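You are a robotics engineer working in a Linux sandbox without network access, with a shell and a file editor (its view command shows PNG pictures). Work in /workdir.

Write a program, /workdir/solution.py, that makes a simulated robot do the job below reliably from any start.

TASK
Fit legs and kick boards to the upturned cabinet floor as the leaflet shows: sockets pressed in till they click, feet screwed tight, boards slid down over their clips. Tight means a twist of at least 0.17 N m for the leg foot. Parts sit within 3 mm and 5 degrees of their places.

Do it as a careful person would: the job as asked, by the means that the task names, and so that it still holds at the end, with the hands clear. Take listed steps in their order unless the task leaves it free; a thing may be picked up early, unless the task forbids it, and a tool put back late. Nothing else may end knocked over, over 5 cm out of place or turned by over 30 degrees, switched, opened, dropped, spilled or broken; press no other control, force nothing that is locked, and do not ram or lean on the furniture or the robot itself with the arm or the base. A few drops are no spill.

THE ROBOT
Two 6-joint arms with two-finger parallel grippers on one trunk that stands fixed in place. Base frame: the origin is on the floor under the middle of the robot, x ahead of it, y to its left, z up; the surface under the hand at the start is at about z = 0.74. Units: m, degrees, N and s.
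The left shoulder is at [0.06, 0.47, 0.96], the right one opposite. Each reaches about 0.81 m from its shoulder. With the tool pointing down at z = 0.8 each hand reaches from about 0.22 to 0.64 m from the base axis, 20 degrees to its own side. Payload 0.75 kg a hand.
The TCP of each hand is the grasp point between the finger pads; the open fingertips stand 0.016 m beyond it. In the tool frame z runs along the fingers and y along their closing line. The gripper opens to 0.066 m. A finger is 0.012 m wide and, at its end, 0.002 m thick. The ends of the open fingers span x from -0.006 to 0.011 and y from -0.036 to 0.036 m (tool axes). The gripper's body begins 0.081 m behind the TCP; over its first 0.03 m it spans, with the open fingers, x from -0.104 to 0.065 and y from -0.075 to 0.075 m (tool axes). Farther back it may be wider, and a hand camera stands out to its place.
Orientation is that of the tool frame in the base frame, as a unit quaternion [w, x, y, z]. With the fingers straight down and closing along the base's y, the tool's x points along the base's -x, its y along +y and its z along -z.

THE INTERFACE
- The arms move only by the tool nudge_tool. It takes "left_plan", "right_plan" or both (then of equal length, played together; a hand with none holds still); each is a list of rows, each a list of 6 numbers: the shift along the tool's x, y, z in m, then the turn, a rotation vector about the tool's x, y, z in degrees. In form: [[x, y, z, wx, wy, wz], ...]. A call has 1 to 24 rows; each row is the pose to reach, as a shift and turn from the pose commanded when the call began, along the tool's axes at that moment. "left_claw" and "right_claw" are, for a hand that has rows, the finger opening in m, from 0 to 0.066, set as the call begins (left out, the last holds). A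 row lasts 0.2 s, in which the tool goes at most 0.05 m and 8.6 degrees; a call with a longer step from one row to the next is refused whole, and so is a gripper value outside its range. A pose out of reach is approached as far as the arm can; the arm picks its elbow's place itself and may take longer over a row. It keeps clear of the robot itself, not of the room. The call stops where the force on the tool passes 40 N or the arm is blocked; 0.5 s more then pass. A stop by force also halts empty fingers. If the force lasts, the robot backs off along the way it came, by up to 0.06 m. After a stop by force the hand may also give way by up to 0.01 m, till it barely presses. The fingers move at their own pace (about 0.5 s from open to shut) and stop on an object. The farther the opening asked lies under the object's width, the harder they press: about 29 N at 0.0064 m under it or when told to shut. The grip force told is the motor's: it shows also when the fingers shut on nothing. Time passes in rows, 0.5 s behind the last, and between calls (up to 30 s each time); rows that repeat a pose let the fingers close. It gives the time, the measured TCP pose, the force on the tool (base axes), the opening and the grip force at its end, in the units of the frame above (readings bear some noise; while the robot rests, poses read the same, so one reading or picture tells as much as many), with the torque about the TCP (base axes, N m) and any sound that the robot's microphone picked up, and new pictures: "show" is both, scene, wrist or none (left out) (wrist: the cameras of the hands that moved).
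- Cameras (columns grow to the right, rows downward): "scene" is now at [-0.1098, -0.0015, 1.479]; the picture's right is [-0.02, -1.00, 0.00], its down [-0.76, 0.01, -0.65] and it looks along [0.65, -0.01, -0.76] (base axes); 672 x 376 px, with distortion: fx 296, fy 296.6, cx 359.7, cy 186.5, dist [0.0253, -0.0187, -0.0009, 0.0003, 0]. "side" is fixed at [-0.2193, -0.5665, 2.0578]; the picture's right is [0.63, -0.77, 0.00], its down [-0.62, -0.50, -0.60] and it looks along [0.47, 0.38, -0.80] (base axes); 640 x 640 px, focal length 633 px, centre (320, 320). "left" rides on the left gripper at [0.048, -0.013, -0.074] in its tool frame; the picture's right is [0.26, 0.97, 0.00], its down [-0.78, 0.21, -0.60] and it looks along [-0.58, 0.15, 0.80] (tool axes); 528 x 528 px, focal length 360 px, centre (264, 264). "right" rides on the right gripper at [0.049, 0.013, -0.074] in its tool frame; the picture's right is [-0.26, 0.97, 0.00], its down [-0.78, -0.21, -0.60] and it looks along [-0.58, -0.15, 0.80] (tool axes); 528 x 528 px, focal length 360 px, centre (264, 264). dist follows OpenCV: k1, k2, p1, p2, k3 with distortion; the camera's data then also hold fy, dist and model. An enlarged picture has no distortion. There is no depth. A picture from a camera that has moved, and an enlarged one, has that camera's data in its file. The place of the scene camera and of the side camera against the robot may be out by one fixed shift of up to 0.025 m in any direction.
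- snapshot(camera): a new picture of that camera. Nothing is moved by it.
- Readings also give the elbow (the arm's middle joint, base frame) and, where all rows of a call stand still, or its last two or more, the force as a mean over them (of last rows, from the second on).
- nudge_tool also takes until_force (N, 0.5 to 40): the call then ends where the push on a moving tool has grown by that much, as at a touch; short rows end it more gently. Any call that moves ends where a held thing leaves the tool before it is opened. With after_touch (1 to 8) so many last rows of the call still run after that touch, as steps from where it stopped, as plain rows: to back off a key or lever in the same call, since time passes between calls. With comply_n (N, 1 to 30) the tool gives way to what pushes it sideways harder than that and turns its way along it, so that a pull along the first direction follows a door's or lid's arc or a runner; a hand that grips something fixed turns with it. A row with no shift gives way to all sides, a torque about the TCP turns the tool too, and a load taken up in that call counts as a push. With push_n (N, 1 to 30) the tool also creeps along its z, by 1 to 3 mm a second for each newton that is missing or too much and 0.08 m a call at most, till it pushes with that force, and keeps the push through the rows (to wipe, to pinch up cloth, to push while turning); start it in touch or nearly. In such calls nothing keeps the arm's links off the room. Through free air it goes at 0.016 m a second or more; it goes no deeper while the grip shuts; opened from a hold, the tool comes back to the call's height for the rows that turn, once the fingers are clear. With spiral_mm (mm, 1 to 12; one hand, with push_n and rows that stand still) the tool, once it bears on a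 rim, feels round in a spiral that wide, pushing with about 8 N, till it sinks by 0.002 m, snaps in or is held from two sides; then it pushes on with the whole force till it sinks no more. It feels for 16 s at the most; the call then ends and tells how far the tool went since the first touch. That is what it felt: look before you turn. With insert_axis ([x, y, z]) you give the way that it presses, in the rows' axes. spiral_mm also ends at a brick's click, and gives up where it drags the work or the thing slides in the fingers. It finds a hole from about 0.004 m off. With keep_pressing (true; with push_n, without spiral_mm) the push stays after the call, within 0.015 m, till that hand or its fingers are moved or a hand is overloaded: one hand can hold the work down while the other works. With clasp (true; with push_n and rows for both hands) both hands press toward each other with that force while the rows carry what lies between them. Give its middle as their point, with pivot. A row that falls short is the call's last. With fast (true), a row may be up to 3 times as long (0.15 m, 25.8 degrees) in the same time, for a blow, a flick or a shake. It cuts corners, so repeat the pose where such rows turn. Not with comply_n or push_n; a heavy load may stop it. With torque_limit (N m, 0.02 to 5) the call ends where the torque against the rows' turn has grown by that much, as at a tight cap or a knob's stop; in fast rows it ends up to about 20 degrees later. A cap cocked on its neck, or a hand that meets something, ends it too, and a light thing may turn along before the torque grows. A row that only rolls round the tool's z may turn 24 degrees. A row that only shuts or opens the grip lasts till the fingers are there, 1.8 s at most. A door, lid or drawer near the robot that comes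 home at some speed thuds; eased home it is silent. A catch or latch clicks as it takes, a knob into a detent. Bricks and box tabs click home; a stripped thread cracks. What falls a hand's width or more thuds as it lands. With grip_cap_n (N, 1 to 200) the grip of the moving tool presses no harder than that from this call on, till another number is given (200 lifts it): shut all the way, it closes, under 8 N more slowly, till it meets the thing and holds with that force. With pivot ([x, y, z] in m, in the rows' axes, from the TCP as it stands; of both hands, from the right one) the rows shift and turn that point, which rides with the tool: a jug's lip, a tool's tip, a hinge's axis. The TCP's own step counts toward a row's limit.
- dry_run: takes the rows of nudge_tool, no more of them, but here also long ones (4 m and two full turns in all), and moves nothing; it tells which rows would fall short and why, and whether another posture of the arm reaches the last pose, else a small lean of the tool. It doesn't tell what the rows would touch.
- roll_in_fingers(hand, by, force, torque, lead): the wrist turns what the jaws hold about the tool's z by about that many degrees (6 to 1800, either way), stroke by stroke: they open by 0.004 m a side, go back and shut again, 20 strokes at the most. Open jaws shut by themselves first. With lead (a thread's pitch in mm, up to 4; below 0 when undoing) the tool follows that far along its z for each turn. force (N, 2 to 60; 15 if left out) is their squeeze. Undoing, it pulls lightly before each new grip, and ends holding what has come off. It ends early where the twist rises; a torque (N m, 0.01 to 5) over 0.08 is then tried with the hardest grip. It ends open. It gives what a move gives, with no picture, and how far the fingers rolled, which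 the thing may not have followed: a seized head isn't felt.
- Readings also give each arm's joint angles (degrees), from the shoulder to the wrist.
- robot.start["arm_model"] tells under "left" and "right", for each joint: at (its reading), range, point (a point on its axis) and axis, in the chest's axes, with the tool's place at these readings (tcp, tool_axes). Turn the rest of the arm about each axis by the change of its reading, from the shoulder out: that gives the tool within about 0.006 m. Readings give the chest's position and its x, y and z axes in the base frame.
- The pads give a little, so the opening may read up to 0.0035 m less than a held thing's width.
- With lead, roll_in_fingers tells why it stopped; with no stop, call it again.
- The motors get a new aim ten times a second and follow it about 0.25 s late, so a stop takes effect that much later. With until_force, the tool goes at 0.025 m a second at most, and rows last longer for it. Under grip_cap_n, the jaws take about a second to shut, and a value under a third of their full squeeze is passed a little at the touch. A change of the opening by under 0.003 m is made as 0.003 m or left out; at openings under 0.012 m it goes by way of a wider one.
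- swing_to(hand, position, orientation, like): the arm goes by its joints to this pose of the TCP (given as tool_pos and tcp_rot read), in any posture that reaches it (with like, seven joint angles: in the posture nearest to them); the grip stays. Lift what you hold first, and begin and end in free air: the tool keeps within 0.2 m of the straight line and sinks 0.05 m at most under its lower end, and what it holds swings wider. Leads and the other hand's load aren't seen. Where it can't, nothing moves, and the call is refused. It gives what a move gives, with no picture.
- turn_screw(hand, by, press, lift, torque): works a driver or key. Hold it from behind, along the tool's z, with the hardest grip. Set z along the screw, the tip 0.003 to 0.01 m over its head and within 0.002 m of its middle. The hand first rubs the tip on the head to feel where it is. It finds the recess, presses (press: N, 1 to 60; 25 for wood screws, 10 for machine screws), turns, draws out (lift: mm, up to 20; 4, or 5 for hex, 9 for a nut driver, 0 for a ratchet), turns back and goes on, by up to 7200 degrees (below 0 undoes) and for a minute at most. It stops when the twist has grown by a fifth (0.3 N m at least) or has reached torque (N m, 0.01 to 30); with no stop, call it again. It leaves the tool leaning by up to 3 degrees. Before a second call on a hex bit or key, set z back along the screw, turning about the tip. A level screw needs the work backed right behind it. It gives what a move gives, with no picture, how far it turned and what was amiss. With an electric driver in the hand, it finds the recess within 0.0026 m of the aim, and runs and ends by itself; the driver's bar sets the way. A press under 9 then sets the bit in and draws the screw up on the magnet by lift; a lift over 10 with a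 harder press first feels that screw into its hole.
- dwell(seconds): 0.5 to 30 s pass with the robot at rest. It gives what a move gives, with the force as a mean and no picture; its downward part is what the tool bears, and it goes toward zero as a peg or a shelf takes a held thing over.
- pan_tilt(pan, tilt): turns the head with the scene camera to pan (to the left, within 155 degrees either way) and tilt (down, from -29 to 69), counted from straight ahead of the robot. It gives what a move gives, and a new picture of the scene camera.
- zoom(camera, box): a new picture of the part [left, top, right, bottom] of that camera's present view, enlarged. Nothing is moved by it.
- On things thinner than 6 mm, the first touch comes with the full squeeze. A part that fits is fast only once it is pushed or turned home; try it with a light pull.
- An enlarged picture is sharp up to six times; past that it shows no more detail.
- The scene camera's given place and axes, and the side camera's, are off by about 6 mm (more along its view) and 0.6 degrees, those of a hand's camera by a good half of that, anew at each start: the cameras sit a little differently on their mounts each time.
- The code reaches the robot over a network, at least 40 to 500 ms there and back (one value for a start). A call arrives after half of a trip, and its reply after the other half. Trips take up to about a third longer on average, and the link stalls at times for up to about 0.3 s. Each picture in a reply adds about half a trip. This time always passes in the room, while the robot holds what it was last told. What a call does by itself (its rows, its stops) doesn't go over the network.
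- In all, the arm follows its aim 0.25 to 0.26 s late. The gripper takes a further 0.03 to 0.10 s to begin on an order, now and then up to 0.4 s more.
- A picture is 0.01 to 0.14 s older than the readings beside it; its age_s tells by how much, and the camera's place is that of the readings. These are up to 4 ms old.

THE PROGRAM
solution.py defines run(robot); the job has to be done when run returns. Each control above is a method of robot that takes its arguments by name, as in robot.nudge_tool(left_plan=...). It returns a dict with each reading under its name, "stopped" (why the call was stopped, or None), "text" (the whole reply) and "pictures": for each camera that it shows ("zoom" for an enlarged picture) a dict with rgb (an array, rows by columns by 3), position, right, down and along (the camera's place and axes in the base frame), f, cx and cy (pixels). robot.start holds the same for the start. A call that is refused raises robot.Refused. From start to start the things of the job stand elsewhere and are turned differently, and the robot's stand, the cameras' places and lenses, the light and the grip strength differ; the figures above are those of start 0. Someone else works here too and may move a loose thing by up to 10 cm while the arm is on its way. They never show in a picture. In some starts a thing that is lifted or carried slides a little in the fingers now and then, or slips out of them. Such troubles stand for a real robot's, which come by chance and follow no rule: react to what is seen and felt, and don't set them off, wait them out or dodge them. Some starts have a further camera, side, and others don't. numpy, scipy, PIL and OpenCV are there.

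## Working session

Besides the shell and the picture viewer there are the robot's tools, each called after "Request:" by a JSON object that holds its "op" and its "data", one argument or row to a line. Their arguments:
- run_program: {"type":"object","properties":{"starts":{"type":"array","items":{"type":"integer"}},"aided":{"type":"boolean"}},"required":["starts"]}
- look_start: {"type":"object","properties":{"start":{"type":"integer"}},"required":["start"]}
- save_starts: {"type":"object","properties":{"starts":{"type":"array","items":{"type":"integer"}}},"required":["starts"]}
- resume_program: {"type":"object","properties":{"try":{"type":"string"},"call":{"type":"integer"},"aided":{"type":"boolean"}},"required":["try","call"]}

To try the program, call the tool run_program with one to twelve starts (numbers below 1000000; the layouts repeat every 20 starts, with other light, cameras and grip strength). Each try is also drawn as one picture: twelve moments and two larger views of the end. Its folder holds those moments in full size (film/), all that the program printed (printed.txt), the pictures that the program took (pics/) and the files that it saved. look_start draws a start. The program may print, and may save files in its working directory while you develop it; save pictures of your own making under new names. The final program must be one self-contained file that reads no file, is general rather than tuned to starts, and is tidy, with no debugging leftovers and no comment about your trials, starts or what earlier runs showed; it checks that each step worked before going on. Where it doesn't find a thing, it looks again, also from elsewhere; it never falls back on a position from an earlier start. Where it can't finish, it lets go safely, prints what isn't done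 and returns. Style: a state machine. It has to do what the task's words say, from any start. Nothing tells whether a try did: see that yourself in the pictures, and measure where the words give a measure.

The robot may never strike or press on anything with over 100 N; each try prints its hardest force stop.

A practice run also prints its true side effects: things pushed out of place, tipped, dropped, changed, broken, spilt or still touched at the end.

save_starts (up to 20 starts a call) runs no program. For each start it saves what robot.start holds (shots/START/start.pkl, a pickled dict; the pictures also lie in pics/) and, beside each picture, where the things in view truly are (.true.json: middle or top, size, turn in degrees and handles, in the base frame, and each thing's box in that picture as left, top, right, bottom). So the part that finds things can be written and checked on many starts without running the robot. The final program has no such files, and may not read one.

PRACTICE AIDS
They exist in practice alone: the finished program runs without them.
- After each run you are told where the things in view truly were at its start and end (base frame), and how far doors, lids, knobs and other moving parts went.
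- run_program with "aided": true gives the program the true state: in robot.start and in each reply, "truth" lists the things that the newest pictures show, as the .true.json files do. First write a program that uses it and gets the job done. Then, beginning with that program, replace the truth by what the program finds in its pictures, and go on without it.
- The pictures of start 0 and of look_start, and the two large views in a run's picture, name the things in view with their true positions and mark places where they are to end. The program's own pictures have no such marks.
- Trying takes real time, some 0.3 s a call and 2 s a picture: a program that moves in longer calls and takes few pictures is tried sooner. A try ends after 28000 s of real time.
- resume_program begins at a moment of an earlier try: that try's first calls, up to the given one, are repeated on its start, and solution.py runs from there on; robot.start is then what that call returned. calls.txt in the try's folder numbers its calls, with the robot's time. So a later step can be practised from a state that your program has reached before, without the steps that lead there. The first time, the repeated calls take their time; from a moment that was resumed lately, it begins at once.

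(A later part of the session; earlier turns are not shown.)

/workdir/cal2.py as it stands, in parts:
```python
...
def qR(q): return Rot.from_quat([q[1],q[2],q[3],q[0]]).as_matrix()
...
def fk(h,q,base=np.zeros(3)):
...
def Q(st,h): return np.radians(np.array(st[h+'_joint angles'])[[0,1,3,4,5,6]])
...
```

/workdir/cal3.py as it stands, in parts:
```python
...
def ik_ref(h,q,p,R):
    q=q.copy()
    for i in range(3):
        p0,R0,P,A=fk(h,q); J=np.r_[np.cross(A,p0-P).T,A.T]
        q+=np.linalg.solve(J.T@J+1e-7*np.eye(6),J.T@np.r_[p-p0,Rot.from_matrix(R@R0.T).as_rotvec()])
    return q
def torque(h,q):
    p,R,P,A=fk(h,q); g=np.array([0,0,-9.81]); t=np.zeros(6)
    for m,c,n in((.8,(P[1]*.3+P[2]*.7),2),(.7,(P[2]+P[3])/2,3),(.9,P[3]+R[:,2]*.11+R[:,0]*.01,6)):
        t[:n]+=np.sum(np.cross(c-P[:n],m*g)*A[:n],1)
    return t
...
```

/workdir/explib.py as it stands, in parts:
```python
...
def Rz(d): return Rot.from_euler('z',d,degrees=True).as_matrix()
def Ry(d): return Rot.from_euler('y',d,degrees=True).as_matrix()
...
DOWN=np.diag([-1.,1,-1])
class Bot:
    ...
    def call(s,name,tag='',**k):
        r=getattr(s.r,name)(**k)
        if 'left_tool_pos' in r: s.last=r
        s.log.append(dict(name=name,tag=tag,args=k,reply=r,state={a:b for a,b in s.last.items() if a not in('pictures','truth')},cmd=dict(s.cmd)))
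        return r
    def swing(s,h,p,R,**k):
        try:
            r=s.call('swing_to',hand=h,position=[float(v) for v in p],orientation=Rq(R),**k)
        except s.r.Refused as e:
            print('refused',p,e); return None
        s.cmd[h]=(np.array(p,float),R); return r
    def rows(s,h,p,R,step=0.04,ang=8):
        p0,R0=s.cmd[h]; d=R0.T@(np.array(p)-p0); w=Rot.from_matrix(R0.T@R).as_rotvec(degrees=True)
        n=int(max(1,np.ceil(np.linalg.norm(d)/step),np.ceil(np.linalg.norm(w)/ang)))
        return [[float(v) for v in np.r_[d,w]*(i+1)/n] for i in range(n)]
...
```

Request:
{"op": "run_program", "data": {
  "starts": [0]
}}

```text
start 0: the program ran to its end; ended at 90 s after 70 calls; force stops 0; side effects: none; picture: runs/005_start0/film.png
truly, at the start (base frame, m): leg post middle [0.671, 0.342, 0.78], turned -5.0 degrees; leg post middle [0.285, 0.141, 0.78], turned -83.0 degrees; leg post middle [0.472, 0.499, 0.78], turned 76.0 degrees; leg post middle [0.61, 0.279, 0.78], turned -123.0 degrees; kick board clip middle [0.569, 0.416, 0.747], turned 128.0 degrees; kick board clip middle [0.427, 0.42, 0.747], turned 111.0 degrees; kick board clip middle [0.307, 0.559, 0.747], turned 176.0 degrees; kick board clip middle [0.756, 0.391, 0.747], turned -66.0 degrees; long kick board middle [0.731, -0.405, 0.785], turned 83.0 degrees; short kick board middle [0.308, -0.344, 0.785], turned 101.0 degrees; corner trim middle [0.658, -0.416, 0.785], turned -128.0 degrees; leg socket middle [0.335, 0.252, 0.76], turned -94.0 degrees; leg socket middle [0.309, 0.366, 0.76], turned -83.0 degrees; leg socket middle [0.671, 0.05, 0.76], turned -35.0 degrees; leg socket middle [0.501, 0.255, 0.76], turned -158.0 degrees; leg foot middle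 [0.563, -0.42, 0.759], turned -98.0 degrees
truly, at the end (base frame, m): leg post middle [0.671, 0.342, 0.78], turned -5.0 degrees; leg post middle [0.285, 0.141, 0.78], turned -83.0 degrees; leg post middle [0.472, 0.499, 0.78], turned 76.0 degrees; leg post middle [0.61, 0.279, 0.78], turned -123.0 degrees; kick board clip middle [0.569, 0.416, 0.747], turned 128.0 degrees; kick board clip middle [0.427, 0.42, 0.747], turned 111.0 degrees; kick board clip middle [0.307, 0.559, 0.747], turned 176.0 degrees; kick board clip middle [0.756, 0.391, 0.747], turned -66.0 degrees; long kick board middle [0.731, -0.405, 0.785], turned 83.0 degrees; short kick board middle [0.308, -0.344, 0.785], turned 101.0 degrees; corner trim middle [0.658, -0.416, 0.785], turned -128.0 degrees; leg socket middle [0.335, 0.252, 0.76], turned -94.0 degrees; leg socket middle [0.309, 0.366, 0.76], turned -83.0 degrees; leg socket middle [0.671, 0.05, 0.76], turned -35.0 degrees; leg socket middle [0.501, 0.255, 0.76], turned -158.0 degrees; leg foot middle [0.563, -0.42, 0.759], turned -98.0 degrees
  -0.01] [4.6, -3.2, 0.0]
  hold 41.9 cmd [0. 0. 0.] meas [ -2.7   4.4 -20.8] rot [ 1.55  1.8  -0.13] [4.5, -4.2, -1.4]
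back 43.8 cmd [0. 0. 0.] meas [-4.8  2.2 -9. ] rot [ 0.83  0.99 -0.05] [-3.7, 3.1, -0.1]
  hold 45.3 cmd [0. 0. 0.] meas [-4.3  1.8 -9. ] rot [ 0.83  0.99 -0.05] [-3.8, 2.5, 0.1]
back 46.8 cmd [0. 0. 0.] meas [ -1.8   6.3 -10.7] rot [0.85 0.87 0.42] [-2.7, 3.0, -0.4]
  hold 48.4 cmd [0. 0. 0.] meas [ -1.8   5.1 -10.4] rot [0.85 0.99 0.42] [-3.2, 3.9, 0.1]
back 49.9 cmd [0. 0. 0.] meas [ -2.7  -1.1 -19.7] rot [1.48 1.46 0.21] [3.6, -3.3, -0.6]
  hold 51.5 cmd [0. 0. 0.] meas [ -3.2  -0.3 -19.9] rot [1.5  1.57 0.1 ] [3.8, -4.4, -2.0]
dither 56.5 cmd [0. 0. 0.] meas [ -3.7   0.8 -10.8] rot [ 0.86  0.87 -0.16] [-0.5, -0.8, 0.8]
dither 62.0 cmd [0. 0. 0.] meas [ -2.3   2.4 -11. ] rot [ 0.86  0.99 -0.16] [-0.1, 0.0, 0.2]
dither 67.5 cmd [0. 0. 0.] meas [ -4.3   3.3 -21.4] rot [ 1.55  1.8  -0.13] [1.0, 0.1, -0.7]
dither 73.0 cmd [0. 0. 0.] meas [ -3.    2.  -13.5] rot [ 0.97  1.1  -0.14] [0.0, 0.5, 0.1]
dither 78.0 cmd [0. 0. 0.] meas [ -4.3   1.9 -20.8] rot [ 1.47  1.68 -0.26] [4.1, -3.8, 0.2]
dither 83.5 cmd [0. 0. 0.] meas [ -3.5   3.3 -19.6] rot [1.39 1.46 0.07] [1.2, -2.4, -0.5]
time_s: 83.5
left_tool_pos: [0.4965, 0.1233, 0.8804]
left_tcp_rot: [0.204, 0.002, 0.979, 0.012]
left_ft_force: [1.2, -2.4, -0.5]
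left_moment: [-0.02, -0.04, -0.02]
left_finger_gap: 0.0661
left_grasp_force: 0.1
left_joint angles: [44.5, 35.0, 0.0, 76.1, -21.2, 54.5, 54.5]
left_elbow: [0.2171, 0.315, 1.1719]
right_tool_pos: [0.2991, -0.4501, 1.046]
right_tcp_rot: [-0.008, -0.001, 1.0, -0.001]
right_ft_force: [0.6, -0.1, -0.3]
right_moment: [0.01, 0.01, -0.01]
right_finger_gap: 0.0661
right_grasp_force: 0.1
right_joint angles: [4.8, -21.9, 0.0, 114.7, 0.0, 88.1, 4.7]
right_elbow: [0.0043, -0.4749, 1.2609]
left joints allow a turn about the tool's z of: [230.0, -120.0]
chest position: [-0.0001, 0.0001, 0.9601]
chest axes: [[1.0, 0.0, 0.0], [0.0, 1.0, 0.0], [0.0, 0.0, 1.0]]
head pan, tilt: [-0.9, 49.7]
slow 87.0 cmd [0. 0. 0.] meas [-1.8  1.  -6.2] rot [ 0.41  0.63 -0.26] [0.7, 0.0, 1.9]
until 89.6 cmd [0. 0. 0.] meas [-2.2  0.8 -5. ] rot [ 0.46  0.65 -0.48] [0.4, -0.2, 1.5]
time_s: 89.6
left_tool_pos: [0.4978, 0.1208, 0.895]
left_tcp_rot: [0.211, 0.005, 0.978, 0.003]
left_ft_force: [0.4, -0.2, 1.5]
left_moment: [0.05, 0.04, 0.02]
left_finger_gap: 0.0661
left_grasp_force: 0.0
left_joint angles: [44.5, 33.7, 0.0, 75.7, -20.9, 54.8, 53.7]
left_elbow: [0.214, 0.319, 1.1771
```

```bash
cd /workdir; head -56 runs/005_start0/printed.txt
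```

```text
swing 3.1 cmd [0. 0. 0.] meas [ -5.8   3.9 -11.1] rot [ 1.13  1.46 -0.34] [-2.7, 3.2, 0.6]
zero 3.8 cmd [0. 0. 0.] meas [ -4.6   3.7 -10.9] rot [ 1.13  1.21 -0.34] [-3.8, 3.0, 0.1]
hold 5.6 cmd [0. 0. 0.] meas [ -4.3   3.5 -10.8] rot [ 1.02  1.21 -0.36] [-3.1, 2.7, 1.1]
hold20 10.3 cmd [0. 0. 0.] meas [ -3.9   3.1 -10.6] rot [ 0.99  1.1  -0.25] [-1.8, 1.7, 0.7]
dwell 13.9 cmd [0. 0. 0.] meas [ -3.7   2.9 -10.6] rot [ 0.88  1.1  -0.27] [-2.3, 2.7, 0.9]
step 14.7 cmd [1. 0. 0.] meas [ -3.6   2.8 -10.7] rot [ 0.88  1.1  -0.27] [-3.4, 3.0, 0.5]
step 15.4 cmd [2. 0. 0.] meas [ -3.1   2.3 -10.4] rot [ 0.88  0.99 -0.27] [-3.2, 2.6, 0.1]
step 16.2 cmd [3. 0. 0.] meas [ -2.4   1.9 -11.1] rot [ 0.88  0.99 -0.27] [-4.1, 4.0, -0.2]
step 16.9 cmd [4. 0. 0.] meas [ -1.7   1.  -10.9] rot [ 0.86  0.99 -0.16] [-3.5, 4.3, 0.8]
step 17.7 cmd [3. 0. 0.] meas [ -1.6   1.1 -10.7] rot [ 0.86  0.99 -0.16] [-2.6, 2.5, 1.1]
step 18.4 cmd [2. 0. 0.] meas [ -1.6   1.1 -10.7] rot [ 0.86  0.99 -0.16] [-0.3, -0.1, 0.1]
step 19.2 cmd [1. 0. 0.] meas [ -1.5   0.9 -10.8] rot [ 0.86  0.99 -0.16] [0.8, -1.5, 1.1]
step 20.0 cmd [0. 0. 0.] meas [ -2.1   1.4 -11.6] rot [ 0.88  1.1  -0.27] [1.6, -2.3, 1.3]
step 20.7 cmd [0. 1. 0.] meas [ -3.1   2.1 -13.6] rot [ 1.02  1.21 -0.36] [2.4, -2.7, 1.0]
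step 21.5 cmd [0. 2. 0.] meas [ -3.7   2.9 -15.7] rot [ 1.16  1.35 -0.45] [2.1, -2.7, 0.3]
step 22.3 cmd [0. 3. 0.] meas [ -3.8   2.9 -15.7] rot [ 1.16  1.35 -0.45] [2.5, -3.5, -0.1]
step 23.0 cmd [0. 4. 0.] meas [ -4.8   4.1 -17.4] rot [ 1.27  1.46 -0.42] [3.3, -4.5, -0.7]
step 23.8 cmd [0. 3. 0.] meas [ -4.8   4.2 -17.5] rot [ 1.27  1.46 -0.42] [2.5, -0.8, 0.1]
step 24.5 cmd [0. 2. 0.] meas [ -4.9   4.5 -17.5] rot [ 1.27  1.46 -0.42] [-0.1, 0.3, -0.9]
step 25.3 cmd [0. 1. 0.] meas [ -5.1   4.9 -17.5] rot [ 1.38  1.57 -0.4 ] [-1.2, 0.7, -0.5]
step 26.0 cmd [0. 0. 0.] meas [ -4.9   4.8 -17. ] rot [ 1.35  1.57 -0.29] [-1.2, 2.3, -1.1]
step 26.8 cmd [0. 0. 1.] meas [ -4.5   4.3 -16.3] rot [ 1.35  1.46 -0.29] [-2.2, 1.6, -0.3]
step 27.6 cmd [0. 0. 2.] meas [ -4.3   4.6 -15.2] rot [ 1.33  1.46 -0.17] [-1.7, 2.7, 0.0]
step 28.3 cmd [0. 0. 3.] meas [ -4.4   4.7 -15.1] rot [ 1.44  1.57 -0.15] [-0.9, -0.1, -1.2]
step 29.1 cmd [0. 0. 4.] meas [ -4.3   4.6 -14. ] rot [ 1.53  1.57 -0.01] [-2.2, 1.9, -2.2]
step 29.8 cmd [0. 0. 3.] meas [ -4.2   4.6 -13.9] rot [ 1.42  1.57 -0.04] [-0.4, 1.0, -0.4]
step 30.7 cmd [0. 0. 2.] meas [ -3.8   3.8 -13.6] rot [ 1.42  1.46 -0.04] [-0.7, -0.2, -1.4]
step 31.5 cmd [0. 0. 1.] meas [ -3.5   3.5 -13.4] rot [ 1.33  1.46 -0.17] [0.0, 0.9, -0.2]
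step 32.2 cmd [0. 0. 0.] meas [ -2.9   2.8 -13.3] rot [ 1.11  1.21 -0.22] [1.0, -0.5, -0.1]
back 34.1 cmd [0. 0. 0.] meas [ -2.4   6.3 -11.4] rot [ 0.97  0.99 -0.14] [-3.4, 4.4, 0.3]
  hold 35.7 cmd [0. 0. 0.] meas [ -2.    5.8 -10.9] rot [ 1.06  0.99 -0.  ] [-2.9, 3.2, 0.3]
back 37.2 cmd [0. 0. 0.] meas [  0.6   2.7 -20.2] rot [ 1.42  1.68 -0.04] [4.1, -4.9, -1.0]
  hold 38.8 cmd [0. 0. 0.] meas [ -0.3   3.3 -20.5] rot [ 1.55  1.8  -0.13] [3.9, -4.0, -0.9]
back 40.3 cmd [0. 0. 0.] meas [ -1.9   4.  -20.3] rot [ 1.53  1.8  -0.01] [4.6, -3.2, 0.0]
  hold 41.9 cmd [0. 0. 0.] meas [ -2.7   4.4 -20.8] rot [ 1.55  1.8  -0.13] [4.5, -4.2, -1.4]
back 43.8 cmd [0. 0. 0.] meas [-4.8  2.2 -9. ] rot [ 0.83  0.99 -0.05] [-3.7, 3.1, -0.1]
  hold 45.3 cmd [0. 0. 0.] meas [-4.3  1.8 -9. ] rot [ 0.83  0.99 -0.05] [-3.8, 2.5, 0.1]
back 46.8 cmd [0. 0. 0.] meas [ -1.8   6.3 -10.7] rot [0.85 0.87 0.42] [-2.7, 3.0, -0.4]
  hold 48.4 cmd [0. 0. 0.] meas [ -1.8   5.1 -10.4] rot [0.85 0.99 0.42] [-3.2, 3.9, 0.1]
back 49.9 cmd [0. 0. 0.] meas [ -2.7  -1.1 -19.7] rot [1.48 1.46 0.21] [3.6, -3.3, -0.6]
  hold 51.5 cmd [0. 0. 0.] meas [ -3.2  -0.3 -19.9] rot [1.5  1.57 0.1 ] [3.8, -4.4, -2.0]
dither 56.5 cmd [0. 0. 0.] meas [ -3.7   0.8 -10.8] rot [ 0.86  0.87 -0.16] [-0.5, -0.8, 0.8]
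dither 62.0 cmd [0. 0. 0.] meas [ -2.3   2.4 -11. ] rot [ 0.86  0.99 -0.16] [-0.1, 0.0, 0.2]
dither 67.5 cmd [0. 0. 0.] meas [ -4.3   3.3 -21.4] rot [ 1.55  1.8  -0.13] [1.0, 0.1, -0.7]
dither 73.0 cmd [0. 0. 0.] meas [ -3.    2.  -13.5] rot [ 0.97  1.1  -0.14] [0.0, 0.5, 0.1]
dither 78.0 cmd [0. 0. 0.] meas [ -4.3   1.9 -20.8] rot [ 1.47  1.68 -0.26] [4.1, -3.8, 0.2]
dither 83.5 cmd [0. 0. 0.] meas [ -3.5   3.3 -19.6] rot [1.39 1.46 0.07] [1.2, -2.4, -0.5]
time_s: 83.5
left_tool_pos: [0.4965, 0.1233, 0.8804]
left_tcp_rot: [0.204, 0.002, 0.979, 0.012]
left_ft_force: [1.2, -2.4, -0.5]
left_moment: [-0.02, -0.04, -0.02]
left_finger_gap: 0.0661
left_grasp_force: 0.1
left_joint angles: [44.5, 35.0, 0.0, 76.1, -21.2, 54.5, 54.5]
left_elbow: [0.2171, 0.315, 1.1719]
```

```bash
cd /workdir; cat > srv0.py <<'EOF'
from cal3 import *
def qest(st,h):
    q=Q(st,h); q0=q.copy(); p=np.array(st[h+'_tool_pos']); R=qR(st[h+'_tcp_rot']); el=np.array(st[h+'_elbow'])
    for i in range(2):
        p0,R0,P,A=fk(h,q); J=np.r_[np.cross(A,p0-P).T,A.T]; Je=np.cross(A,P[2]-P).T; Je[:,2:]=0
        w=np.r_[[1/1e-4]*3,[1/7e-4]*3,[1/7e-4]*6,[1/1e-4]*3]
        JJ=np.r_[J,np.eye(6),Je]; r=np.r_[p-p0,Rot.from_matrix(R@R0.T).as_rotvec(),q0-q,el-P[2]]
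        d=np.linalg.lstsq(JJ*w[:,None],r*w,rcond=None)[0]; q=q+d
    return q,r-JJ@d
def tau(st,h,q):
    p0,R0,P,A=fk(h,q); J=np.r_[np.cross(A,p0-P).T,A.T]
    return J.T@np.r_[st[h+'_ft_force'],st[h+'_moment']]
if __name__=='__main__':
    L=pickle.load(open('runs/005_start0/log.pkl','rb'))['log']; h='left'; RS=[]
    for i in range(1,len(L)-1):
        l=L[i]; st=l['state']; q,r=qest(st,h); qc=ik_ref(h,q,*L[i+1]['cmd'][h]); RS.append(r)
        if i<34 or i>66: print(np.round(np.degrees(q),2),np.round(np.degrees(qc-q),2),np.round(tau(st,h,q),2))
    RS=np.array(RS); print(RS.mean(0)*1e3,RS.std(0)*1e3); print(torque(h,q))
EOF
python3 srv0.py
```

```text
[ 44.57  33.73  76.6  -20.83  54.93  53.82] [-0.02 -0.4  -1.13 -0.46 -0.18  0.59] [-0.42 -0.01  1.02  0.04  0.79 -0.02]
[ 44.55  33.79  76.49 -21.04  54.81  53.91] [-0.01 -0.46 -1.02 -0.25 -0.07  0.5 ] [ 0.03  0.32  1.38  0.19  0.91 -0.02]
[ 44.54  33.8   76.45 -21.02  54.77  53.91] [ 0.01 -0.47 -0.98 -0.27 -0.03  0.5 ] [-0.07 -0.26  0.86  0.05  0.76 -0.04]
[ 44.51  33.85  76.33 -21.    54.76  53.94] [ 0.03 -0.52 -0.86 -0.29 -0.02  0.47] [-0.12 -0.15  0.54  0.07  0.49 -0.01]
[ 44.5   33.87  76.3  -20.97  54.69  53.93] [ 0.04 -0.55 -0.82 -0.32  0.05  0.48] [-0.36 -0.18  0.78 -0.01  0.7  -0.03]
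[ 44.5   33.97  76.2  -20.97  54.72  53.93] [-0.03 -0.5  -0.97 -0.27  0.1   0.34] [-0.18  0.11  1.19  0.12  0.9   0.03]
[ 44.5   34.01  76.06 -20.99  54.72  53.93] [-0.12 -0.4  -1.08 -0.19  0.17  0.21] [-0.    0.19  1.1   0.1   0.72 -0.01]
[ 44.49  34.24  75.81 -21.01  54.74  53.93] [-0.19 -0.49 -1.08 -0.12  0.22  0.08] [-0.3   0.51  1.7   0.12  1.08 -0.02]
[ 44.5   34.33  75.58 -20.98  54.8   53.95] [-0.28 -0.44 -1.1  -0.11  0.23 -0.08] [-0.67 -0.1   1.26 -0.01  1.    0.03]
[ 44.5   34.34  75.52 -20.98  54.89  53.94] [-0.19 -0.59 -0.78 -0.16  0.07  0.06] [-0.21 -0.4   0.61 -0.02  0.61  0.02]
[ 44.5   34.34  75.52 -20.98  54.89  53.94] [-0.11 -0.73 -0.54 -0.21 -0.    0.2 ] [ 0.15 -0.01  0.04  0.03  0.05 -0.01]
[ 44.5   34.35  75.53 -20.97  54.82  53.95] [-0.03 -0.88 -0.3  -0.26 -0.    0.33] [ 0.37 -0.69 -0.8  -0.01 -0.34  0.  ]
[ 44.5   34.33  75.7  -20.96  54.78  53.91] [ 0.04 -1.   -0.22 -0.33 -0.04  0.5 ] [ 0.44 -0.85 -1.15 -0.04 -0.53 -0.01]
[ 44.51  34.33  76.08 -20.98  54.58  53.91] [-0.05 -1.13 -0.36 -0.31  0.04  0.46] [ 0.34 -0.77 -1.32 -0.08 -0.69 -0.01]
[ 44.5   34.33  76.48 -21.06  54.29  53.91] [-0.12 -1.28 -0.52 -0.23  0.2   0.41] [ 0.44 -0.39 -1.05 -0.   -0.65  0.  ]
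[ 44.51  34.33  76.49 -21.07  54.3   53.98] [-0.21 -1.41 -0.29 -0.22  0.07  0.31] [ 0.65 -0.26 -1.19  0.08 -0.83  0.02]
[ 44.49  34.31  76.82 -21.08  54.22  54.  ] [-0.27 -1.53 -0.38 -0.21  0.03  0.23] [ 0.84  0.01 -1.32  0.06 -1.02 -0.03]
[ 44.48  34.31  76.86 -21.09  54.19  54.01] [-0.19 -1.39 -0.66 -0.2   0.18  0.27] [-0.5  -0.27 -0.74 -0.24 -0.43 -0.01]
[ 44.48  34.3   76.86 -21.09  54.26  54.  ] [-0.1  -1.25 -0.9  -0.2   0.23  0.32] [-0.08  0.51  0.38  0.05  0.08 -0.01]
[ 44.47  34.31  76.83 -21.09  54.41  53.99] [-0.01 -1.12 -1.11 -0.2   0.2   0.38] [ 0.15  0.37  0.55  0.12  0.23 -0.02]
[ 44.47  34.31  76.72 -21.07  54.51  54.02] [ 0.08 -0.98 -1.25 -0.22  0.23  0.39] [-0.56  0.76  1.05 -0.    0.5  -0.01]
[ 44.49  34.32  76.56 -21.09  54.62  54.01] [ 0.06 -1.06 -1.16 -0.16  0.26  0.33] [ 0.08  0.4   0.91  0.13  0.53 -0.03]
[ 44.47  34.3   76.4  -21.08  54.81  54.03] [ 0.08 -1.1  -1.1  -0.13  0.21  0.25] [-0.55  0.23  0.9  -0.06  0.61 -0.04]
[ 44.47  34.3   76.38 -21.08  54.93  54.01] [ 0.07 -1.17 -1.15 -0.1   0.24  0.2 ] [ 0.39  0.68  0.54  0.14  0.09 -0.04]
[ 44.48  34.29  76.15 -21.03  55.23  54.01] [ 0.07 -1.23 -1.01 -0.11  0.08  0.13] [-0.07  1.37  1.51  0.21  0.59  0.02]
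[ 44.47  34.3   76.09 -20.99  55.28  54.  ] [ 0.07 -1.17 -0.87 -0.18 -0.11  0.2 ] [-0.29  0.31  0.43 -0.09  0.24 -0.03]
[ 44.49  34.31  76.06 -21.02  55.12  54.02] [ 0.06 -1.11 -0.75 -0.19 -0.09  0.26] [ 0.35  0.88  0.65  0.11  0.18 -0.06]
[ 44.48  34.3   76.07 -21.02  54.96  53.97] [ 0.06 -1.04 -0.68 -0.23 -0.08  0.37] [-0.39  0.23  0.32 -0.03  0.22 -0.01]
[ 44.48  34.31  76.06 -21.04  54.7   54.  ] [ 0.07 -0.98 -0.58 -0.25  0.04  0.41] [-0.13  0.01 -0.24 -0.05 -0.15 -0.  ]
[ 41.54  33.19  85.23 -22.31  46.82  54.21] [-0.17 -2.09  0.06 -0.29 -0.22  0.35] [ 0.22  0.27 -1.43 -0.09 -1.05  0.  ]
[ 44.21  33.71  76.84 -21.27  54.26  54.04] [ 0.33 -0.38 -1.36 -0.02  0.48  0.37] [-0.7   0.19  1.44 -0.02  1.   -0.03]
[ 44.22  33.76  76.62 -21.22  54.44  54.05] [ 0.33 -0.44 -1.15 -0.07  0.3   0.36] [-0.37  0.13  1.13 -0.01  0.8  -0.04]
[ 43.15  41.53  63.92 -19.63  58.67  50.72] [-0.15 -0.06 -1.85  0.01  0.49 -0.16] [0.19 0.15 1.21 0.24 0.94 0.05]
[ 44.53  33.76  75.76 -21.    54.71  53.96] [ 0.02 -0.43 -0.28 -0.29  0.03  0.45] [-0.23 -0.99 -0.69 -0.22 -0.07 -0.05]
[ 44.56  33.34  74.1  -20.21  58.58  52.54] [-0.02 -1.81 -1.49 -0.    0.52 -0.1 ] [0.06 1.56 0.95 0.22 0.1  0.06]
[-0.0448  0.0249 -0.0661 -0.156  -0.8064  0.2741  0.0698  1.1177 -1.0984  0.0058 -0.0819 -0.3268 -0.1314  0.1341  0.041 ] [0.0842 0.0865 0.0846 0.7065 0.6001 0.5365 0.5293 0.6019 0.6637 0.4938 0.491  0.3951 0.1934 0.1919 0.2075]
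[0.     8.2568 3.7005 0.2196 0.1554 0.0029]
```

```bash
cd /workdir
cat >> explib.py <<'EOF'
def Ax(i,a):
    v=np.zeros(3); v[i]=a; return Rot.from_rotvec(v).as_matrix()
FL=np.array([[0,0,1],[0,1,0],[-1,0,0.]])
def fk(h,q):
    sg=1 if h=='left' else -1
    p=np.array([.06,.47*sg,.96]); R=Ax(2,q[0]); P=[p];A=[R[:,2]]
    R=R@Ax(1,q[1]); P.append(p); A.append(R[:,1])
    p=p+R@[.06,0,.3]; R=R@Ax(1,q[2]-np.pi/2); P.append(p); A.append(R[:,1])
    p=p+R@[.3,0,0]; R=R@Ax(0,q[3]); P.append(p); A.append(R[:,0])
    R=R@Ax(1,q[4]); P.append(p); A.append(R[:,1])
    R=R@Ax(0,q[5]); P.append(p); A.append(R[:,0])
    return p+R@[.1997,0,0],R@FL,np.array(P),np.array(A)
def ik(h,p,R):
    sg=1 if h=='left' else -1
    w=np.array(p)-.1997*R[:,2]-[.06,.47*sg,.96]; L1=np.hypot(.06,.3); be=np.arctan2(.06,.3)
    r=np.hypot(w[0],w[1]); c=(w@w-L1**2-.09)/(2*L1*.3)
    if abs(c)>.97: return None
    g=np.arccos(c); a0=np.arctan2(w[1],w[0]); a1=np.arctan2(r,w[2])-np.arctan2(.3*np.sin(g),L1+.3*c)-be; a2=g+be
    M=(Ax(2,a0)@Ax(1,a1+a2-np.pi/2)).T@R@FL.T
    q=np.array([a0,a1,a2,np.arctan2(M[1,0],-M[2,0]),np.arccos(M[0,0]),np.arctan2(M[0,1],M[0,2])])
    if q[1]>np.radians(66) or q[4]>np.radians(120) or q[4]<np.radians(15) or max(abs(q[[3,5]]))>np.radians(168): return None
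    return q
def qread(st,h):
    sg=1 if h=='left' else -1
    q=np.radians(np.array(st[h+'_joint angles'])[[0,1,3,4,5,6]])*[-sg,1,1,-sg,1,-sg]
    p=np.array(st[h+'_tool_pos']); R=qR(st[h+'_tcp_rot']); el=np.array(st[h+'_elbow'])
    p0,R0,P,A=fk(h,q); J=np.r_[np.cross(A,p0-P).T,A.T]; Je=np.cross(A,P[2]-P).T; Je[:,2:]=0
    w=np.r_[[1/1e-4]*3,[1/7e-4]*3,[1/7e-4]*6,[1/2e-4]*3]
    return q+np.linalg.lstsq(np.r_[J,np.eye(6),Je]*w[:,None],np.r_[p-p0,Rot.from_matrix(R@R0.T).as_rotvec(),np.zeros(6),el-P[2]]*w,rcond=None)[0]
def jrows(b,h,qs,**k):
    p0,R0=b.cmd[h]; rows=[]
    for q in qs:
        p,R=fk(h,q)[:2]; rows.append([float(v) for v in np.r_[R0.T@(p-p0),Rot.from_matrix(R0.T@R).as_rotvec(degrees=True)]])
    k[h+'_plan']=rows; r=b.call('nudge_tool',**k); b.cmd[h]=(p,R)
    if r['stopped']: print('stopped',r['stopped'])
    return r
def like(h,q):
    sg=1 if h=='left' else -1
    return [float(v) for v in np.insert(np.degrees(q*[-sg,1,1,-sg,1,-sg]),2,0)]
EOF
cat > exp4.py <<'EOF'
def run(robot):
    b=Bot(robot); rng=np.random.default_rng(1); out=[]
    b.swing('right',[0.3,-0.5,1.05],DOWN); b.swing('left',[0.3,0.5,1.05],DOWN)
    for h,sg in(('left',1),('right',-1)):
        n=0
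        while n<14:
            R=Rz(sg*rng.uniform(-100,10))@Ry(-rng.uniform(0,45))@DOWN@Rz(rng.choice([0,0,180]))
            p=np.array([rng.uniform(.28,.65),sg*rng.uniform(-.1,.5),rng.uniform(.96,1.0)])
            q=ik(h,p,R)
            if q is None or b.swing(h,p,R,like=like(h,q)) is None: continue
            n+=1; s=rng.choice([-1,1],6); s[2]=-s[1] if n%3 else s[1]
            for d in(s,-s):
                a=np.radians(2.4)*d
                jrows(b,h,[q-a*.5,q-a,q-a,q-a]+[q-a*f for f in(.75,.5,.25,0)])
                e1=q-qread(b.last,h); jrows(b,h,[q]*3); e2=q-qread(b.last,h)
                out.append(dict(h=h,q=q,d=d,e1=e1,e2=e2,F=np.r_[b.last[h+'_ft_force'],b.last[h+'_moment']]))
        b.swing(h,[0.3,0.5*sg,1.05],DOWN)
    pickle.dump(out,open('servo.pkl','wb'))
EOF
cat explib.py exp4.py > solution.py
```

```text
(no output)
```

Request:
{"op": "run_program", "data": {
  "starts": [0,20,1,2]
}}

```text
start 0: the program ran to its end; ended at 258 s after 144 calls; force stops 0; side effects: none; picture: runs/006_start0/film.png
truly, at the start (base frame, m): leg post middle [0.671, 0.342, 0.78], turned -5.0 degrees; leg post middle [0.285, 0.141, 0.78], turned -83.0 degrees; leg post middle [0.472, 0.499, 0.78], turned 76.0 degrees; leg post middle [0.61, 0.279, 0.78], turned -123.0 degrees; kick board clip middle [0.569, 0.416, 0.747], turned 128.0 degrees; kick board clip middle [0.427, 0.42, 0.747], turned 111.0 degrees; kick board clip middle [0.307, 0.559, 0.747], turned 176.0 degrees; kick board clip middle [0.756, 0.391, 0.747], turned -66.0 degrees; long kick board middle [0.731, -0.405, 0.785], turned 83.0 degrees; short kick board middle [0.308, -0.344, 0.785], turned 101.0 degrees; corner trim middle [0.658, -0.416, 0.785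], turned -128.0 degrees; leg socket middle [0.335, 0.252, 0.76], turned -94.0 degrees; leg socket middle [0.309, 0.366, 0.76], turned -83.0 degrees; leg socket middle [0.671, 0.05, 0.76], turned -35.0 degrees; leg socket middle [0.501, 0.255, 0.76], turned -158.0 degrees; leg foot middle [0.563, -0.42, 0.759], turned -98.0 degrees
truly, at the end (base frame, m): leg post middle [0.671, 0.342, 0.78], turned -5.0 degrees; leg post middle [0.285, 0.141, 0.78], turned -83.0 degrees; leg post middle [0.472, 0.499, 0.78], turned 76.0 degrees; leg post middle [0.61, 0.279, 0.78], turned -123.0 degrees; kick board clip middle [0.569, 0.416, 0.747], turned 128.0 degrees; kick board clip middle [0.427, 0.42, 0.747], turned 111.0 degrees; kick board clip middle [0.307, 0.559, 0.747], turned 176.0 degrees; kick board clip middle [0.756, 0.391, 0.747], turned -66.0 degrees; long kick board middle [0.731, -0.405, 0.785], turned 83.0 degrees; short kick board middle [0.308, -0.344, 0.785], turned 101.0 degrees; corner trim middle [0.658, -0.416, 0.785], turned -128.0 degrees; leg socket middle [0.335, 0.252, 0.76], turned -94.0 degrees; leg socket middle [0.309, 0.366, 0.76], turned -83.0 degrees; leg socket middle [0.671, 0.05, 0.76], turned -35.0 degrees; leg socket middle [0.501, 0.255, 0.76], turned -158.0 degrees; leg foot middle [0.563, -0.42, 0.759], turned -98.0 degrees

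start 20: the program ran to its end; ended at 301 s after 144 calls; force stops 0; side effects: none; picture: runs/006_start20/film.png
truly, at the start (base frame, m): leg post middle [0.671, 0.342, 0.78], turned -5.0 degrees; leg post middle [0.285, 0.141, 0.78], turned -83.0 degrees; leg post middle [0.472, 0.499, 0.78], turned 76.0 degrees; leg post middle [0.61, 0.279, 0.78], turned -123.0 degrees; kick board clip middle [0.569, 0.416, 0.747], turned 128.0 degrees; kick board clip middle [0.427, 0.42, 0.747], turned 111.0 degrees; kick board clip middle [0.307, 0.559, 0.747], turned 176.0 degrees; kick board clip middle [0.756, 0.391, 0.747], turned -66.0 degrees; long kick board middle [0.731, -0.405, 0.785], turned 83.0 degrees; short kick board middle [0.308, -0.344, 0.785], turned 101.0 degrees; corner trim middle [0.658, -0.416, 0.785], turned -128.0 degrees; leg socket middle [0.335, 0.252, 0.76], turned -94.0 degrees; leg socket middle [0.309, 0.366, 0.76], turned -83.0 degrees; leg socket middle [0.671, 0.05, 0.76], turned -35.0 degrees; leg socket middle [0.501, 0.255, 0.76], turned -158.0 degrees; leg foot middle [0.563, -0.42, 0.759], turned -98.0 degrees
truly, at the end (base frame, m): leg post middle [0.671, 0.342, 0.78], turned -5.0 degrees; leg post middle [0.285, 0.141, 0.78], turned -83.0 degrees; leg post middle [0.472, 0.499, 0.78], turned 76.0 degrees; leg post middle [0.61, 0.279, 0.78], turned -123.0 degrees; kick board clip middle [0.569, 0.416, 0.747], turned 128.0 degrees; kick board clip middle [0.427, 0.42, 0.747], turned 111.0 degrees; kick board clip middle [0.307, 0.559, 0.747], turned 176.0 degrees; kick board clip middle [0.756, 0.391, 0.747], turned -66.0 degrees; long kick board middle [0.731, -0.405, 0.785], turned 83.0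 degrees; short kick board middle [0.308, -0.344, 0.785], turned 101.0 degrees; corner trim middle [0.658, -0.416, 0.785], turned -128.0 degrees; leg socket middle [0.335, 0.252, 0.76], turned -94.0 degrees; leg socket middle [0.309, 0.366, 0.76], turned -83.0 degrees; leg socket middle [0.671, 0.05, 0.76], turned -35.0 degrees; leg socket middle [0.501, 0.255, 0.76], turned -158.0 degrees; leg foot middle [0.563, -0.42, 0.759], turned -98.0 degrees

start 1: the program ran to its end; ended at 282 s after 144 calls; force stops 0; side effects: none; picture: runs/006_start1/film.png
truly, at the start (base frame, m): leg post middle [0.659, 0.301, 0.78], turned 150.0 degrees; leg post middle [0.304, 0.473, 0.78], turned 161.0 degrees; leg post middle [0.672, 0.054, 0.78], turned -18.0 degrees; leg post middle [0.354, 0.584, 0.78], turned 94.0 degrees; kick board clip middle [0.334, 0.314, 0.747], turned -85.0 degrees; kick board clip middle [0.69, 0.476, 0.747], turned 16.0 degrees; kick board clip middle [0.536, 0.482, 0.747], turned -169.0 degrees; kick board clip middle [0.532, 0.632, 0.747], turned -15.0 degrees; long kick board middle [0.413, -0.236, 0.793], turned -7.0 degrees; short kick board middle [0.404, -0.311, 0.793], turned -7.0 degrees; corner trim middle [0.562, -0.398, 0.785], turned -100.0 degrees; leg socket middle [0.439, 0.489, 0.76], turned 63.0 degrees; leg socket middle [0.473, 0.362, 0.76], turned 97.0 degrees; leg socket middle [0.648, 0.125, 0.76], turned -67.0 degrees; leg socket middle [0.579, 0.385, 0.76], turned -45.0 degrees; leg foot middle [0.347, -0.16, 0.76], turned 164.0 degrees
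truly, at the end (base frame, m): leg post middle [0.659, 0.301, 0.78], turned 150.0 degrees; leg post middle [0.304, 0.473, 0.78], turned 161.0 degrees; leg post middle [0.672, 0.054, 0.78], turned -18.0 degrees; leg post middle [0.354, 0.584, 0.78], turned 94.0 degrees; kick board clip middle [0.334, 0.314, 0.747], turned -85.0 degrees; kick board clip middle [0.69, 0.476, 0.747], turned 16.0 degrees; kick board clip middle [0.536, 0.482, 0.747], turned -169.0 degrees; kick board clip middle [0.532, 0.632, 0.747], turned -15.0 degrees; long kick board middle [0.413, -0.236, 0.793], turned -7.0 degrees; short kick board middle [0.404, -0.311, 0.793], turned -7.0 degrees; corner trim middle [0.562, -0.398, 0.785], turned -100.0 degrees; leg socket middle [0.439, 0.489, 0.76], turned 63.0 degrees; leg socket middle [0.473, 0.362, 0.76], turned 97.0 degrees; leg socket middle [0.648, 0.125, 0.76], turned -67.0 degrees; leg socket middle [0.579, 0.385, 0.76], turned -45.0 degrees; leg foot middle [0.347, -0.16, 0.76], turned 164.0 degrees

start 2: the program ran to its end; ended at 259 s after 144 calls; force stops 0; side effects: none; picture: runs/006_start2/film.png
truly, at the start (base frame, m): leg post middle [0.566, 0.293, 0.78], turned -144.0 degrees; leg post middle [0.677, 0.041, 0.78], turned -9.0 degrees; leg post middle [0.343, 0.234, 0.78], turned -97.0 degrees; leg post middle [0.511, 0.104, 0.78], turned 125.0 degrees; kick board clip middle [0.446, 0.272, 0.747], turned -16.0 degrees; kick board clip middle [0.317, 0.309, 0.747], turned 89.0 degrees; kick board clip middle [0.316, 0.419, 0.747], turned -22.0 degrees; kick board clip middle [0.69, 0.379, 0.747], turned 179.0 degrees; long kick board middle [0.428, -0.439, 0.793], turned -5.0 degrees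; short kick board middle [0.421, -0.515, 0.793], turned -5.0 degrees; corner trim middle [0.656, -0.375, 0.785], turned -168.0 degrees; leg socket middle [0.335, 0.142, 0.76], turned 154.0 degrees; leg socket middle [0.411, 0.377, 0.76], turned 122.0 degrees; leg socket middle [0.623, 0.199, 0.76], turned -137.0 degrees; leg socket middle [0.434, 0.175, 0.76], turned 80.0 degrees; leg foot middle [0.298, -0.374, 0.759], turned -87.0 degrees
truly, at the end (base frame, m): leg post middle [0.566, 0.293, 0.78], turned -144.0 degrees; leg post middle [0.677, 0.041, 0.78], turned -9.0 degrees; leg post middle [0.343, 0.234, 0.78], turned -97.0 degrees; leg post middle [0.511, 0.104, 0.78], turned 125.0 degrees; kick board clip middle [0.446, 0.272, 0.747], turned -16.0 degrees; kick board clip middle [0.317, 0.309, 0.747], turned 89.0 degrees; kick board clip middle [0.316, 0.419, 0.747], turned -22.0 degrees; kick board clip middle [0.69, 0.379, 0.747], turned 179.0 degrees; long kick board middle [0.428, -0.439, 0.793], turned -5.0 degrees; short kick board middle [0.421, -0.515, 0.793], turned -5.0 degrees; corner trim middle [0.656, -0.375, 0.785], turned -168.0 degrees; leg socket middle [0.335, 0.142, 0.76], turned 154.0 degrees; leg socket middle [0.411, 0.377, 0.76], turned 122.0 degrees; leg socket middle [0.623, 0.199, 0.76], turned -137.0 degrees; leg socket middle [0.434, 0.175, 0.76], turned 80.0 degrees; leg foot middle [0.298, -0.374, 0.759], turned -87.0 degrees
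```

```bash
cd /workdir; cat > srv1.py <<'EOF'
from explib import *
np.set_printoptions(precision=2,suppress=True,linewidth=170)
def torque(h,q):
    p,R,P,A=fk(h,q); g=np.array([0,0,-9.81]); t=np.zeros(6)
    for m,c,n in((.8,(P[1]*.3+P[2]*.7),2),(.7,(P[2]+P[3])/2,3),(.9,P[3]+R[:,2]*.09-R[:,0]*.015,6)):
        t[:n]+=np.sum(np.cross(c-P[:n],m*g)*A[:n],1)
    return t
if __name__=='__main__':
 for s in(0,20,1,2):
  D=pickle.load(open(f'runs/006_start{s}/servo.pkl','rb'))
  for h in('left','right'):
    d=[x for x in D if x['h']==h]; T=np.array([torque(h,x['q']) for x in d]); S=np.array([x['d'] for x in d]); E=np.degrees([x['e1'] for x in d]); E2=np.degrees([x['e2'] for x in d])
    tq=[]
    for x in d:
        p,R,P,A=fk(h,x['q']); tq.append(np.r_[np.cross(A,p-P).T,A.T].T@x['F'])
    tq=np.array(tq); out=[]
    for j in range(6):
        X=np.c_[np.ones(len(d)),T[:,j],S[:,j],S[:,j]*abs(T[:,j])]
        if j in(0,5): X=X[:,[0,2]]
        c=np.linalg.lstsq(X,E[:,j],rcond=None)[0]; out.append(f"{c} r{np.std(E[:,j]-X@c):.2f} creep{np.mean((E-E2)[:,j]*S[:,j]):.2f} tq{np.mean(tq[:,j]*S[:,j]):.2f}")
    print(s,h,' | '.join(out[:3])); print('      ',' | '.join(out[3:]))
 print(T.min(0),T.max(0))
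EOF
python3 srv1.py; cat runs/006_start0/printed.txt | head
```

```text
0 left [-0.    0.35] r0.09 creep0.02 tq-0.16 | [-0.15 -0.14  0.02  0.1 ] r0.20 creep0.05 tq-0.10 | [ 0.49 -0.24 -0.06  0.14] r0.29 creep0.06 tq-0.79
       [-0.08 -0.59  0.17 -0.1 ] r0.14 creep0.04 tq-0.05 | [-0.12 -0.14  0.11  0.24] r0.23 creep0.05 tq0.26 | [-0.01  0.39] r0.18 creep0.03 tq-0.05
0 right [0.01 0.21] r0.08 creep0.01 tq-0.07 | [-0.06 -0.15  0.12  0.08] r0.14 creep0.04 tq-0.10 | [-1.12  0.15 -1.17  0.41] r0.26 creep0.06 tq-0.94
       [-0.02 -0.75  0.15  0.12] r0.17 creep0.04 tq-0.03 | [ 0.02 -0.58  0.22 -0.07] r0.20 creep0.03 tq0.15 | [0.03 0.26] r0.21 creep0.02 tq-0.03
20 left [-0.01  0.32] r0.09 creep0.02 tq-0.22 | [ 0.04 -0.17  0.22  0.06] r0.14 creep0.05 tq-0.18 | [-1.51  0.27  0.32  0.03] r0.24 creep0.09 tq-0.84
       [ 0.01 -0.67  0.14  0.18] r0.14 creep0.04 tq-0.06 | [ 0.03 -0.78  0.05  0.32] r0.20 creep0.07 tq0.29 | [-0.06  0.29] r0.20 creep0.03 tq-0.04
20 right [0.03 0.19] r0.10 creep0.02 tq0.02 | [ 0.09 -0.18  0.27  0.07] r0.16 creep0.05 tq-0.23 | [-1.57  0.28 -0.95  0.35] r0.30 creep0.07 tq-0.91
       [-0.02 -0.58  0.15  0.1 ] r0.15 creep0.04 tq0.00 | [-0.02 -0.5   0.11  0.13] r0.23 creep0.09 tq0.24 | [0.06 0.3 ] r0.22 creep0.03 tq-0.03
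1 left [-0.01  0.2 ] r0.07 creep0.01 tq-0.24 | [-0.07 -0.15  0.14  0.08] r0.09 creep0.05 tq-0.15 | [-0.09 -0.13 -0.83  0.35] r0.16 creep0.11 tq-1.11
       [ 0.02 -0.6   0.05  0.39] r0.16 creep0.07 tq-0.05 | [-0.03 -0.34  0.1   0.34] r0.16 creep0.05 tq0.27 | [-0.08  0.29] r0.23 creep0.05 tq-0.04
1 right [0.01 0.21] r0.08 creep0.02 tq0.01 | [ 0.03 -0.17  0.14  0.08] r0.09 creep0.07 tq0.02 | [-1.12  0.19 -0.31  0.22] r0.15 creep0.15 tq-1.08
       [-0.01 -0.81  0.19  0.16] r0.18 creep0.05 tq0.02 | [-0.11 -0.39  0.23 -0.08] r0.14 creep0.10 tq0.18 | [0.06 0.24] r0.22 creep0.04 tq-0.03
2 left [0.   0.22] r0.09 creep0.01 tq-0.14 | [-0.44 -0.09 -0.02  0.1 ] r0.15 creep0.05 tq-0.05 | [-0.62 -0.   -1.72  0.59] r0.33 creep0.09 tq-1.07
       [-0.01 -0.69  0.12  0.19] r0.18 creep0.03 tq-0.04 | [ 0.05 -0.46 -0.03  0.74] r0.26 creep0.02 tq0.23 | [-0.03  0.34] r0.16 creep0.05 tq-0.05
2 right [0.01 0.28] r0.08 creep0.02 tq-0.03 | [-0.22 -0.13  0.12  0.1 ] r0.17 creep0.07 tq-0.14 | [-0.15 -0.11  0.12  0.09] r0.35 creep0.07 tq-0.95
       [ 0.   -0.87  0.18 -0.18] r0.15 creep0.04 tq0.02 | [ 0.03 -0.64  0.12  0.14] r0.20 creep0.06 tq0.08 | [0.04 0.34] r0.22 creep0.03 tq-0.04
[ 0.    3.11  3.49 -0.54 -0.01 -0.  ] [0.   9.28 4.17 0.4  0.56 0.  ]
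```

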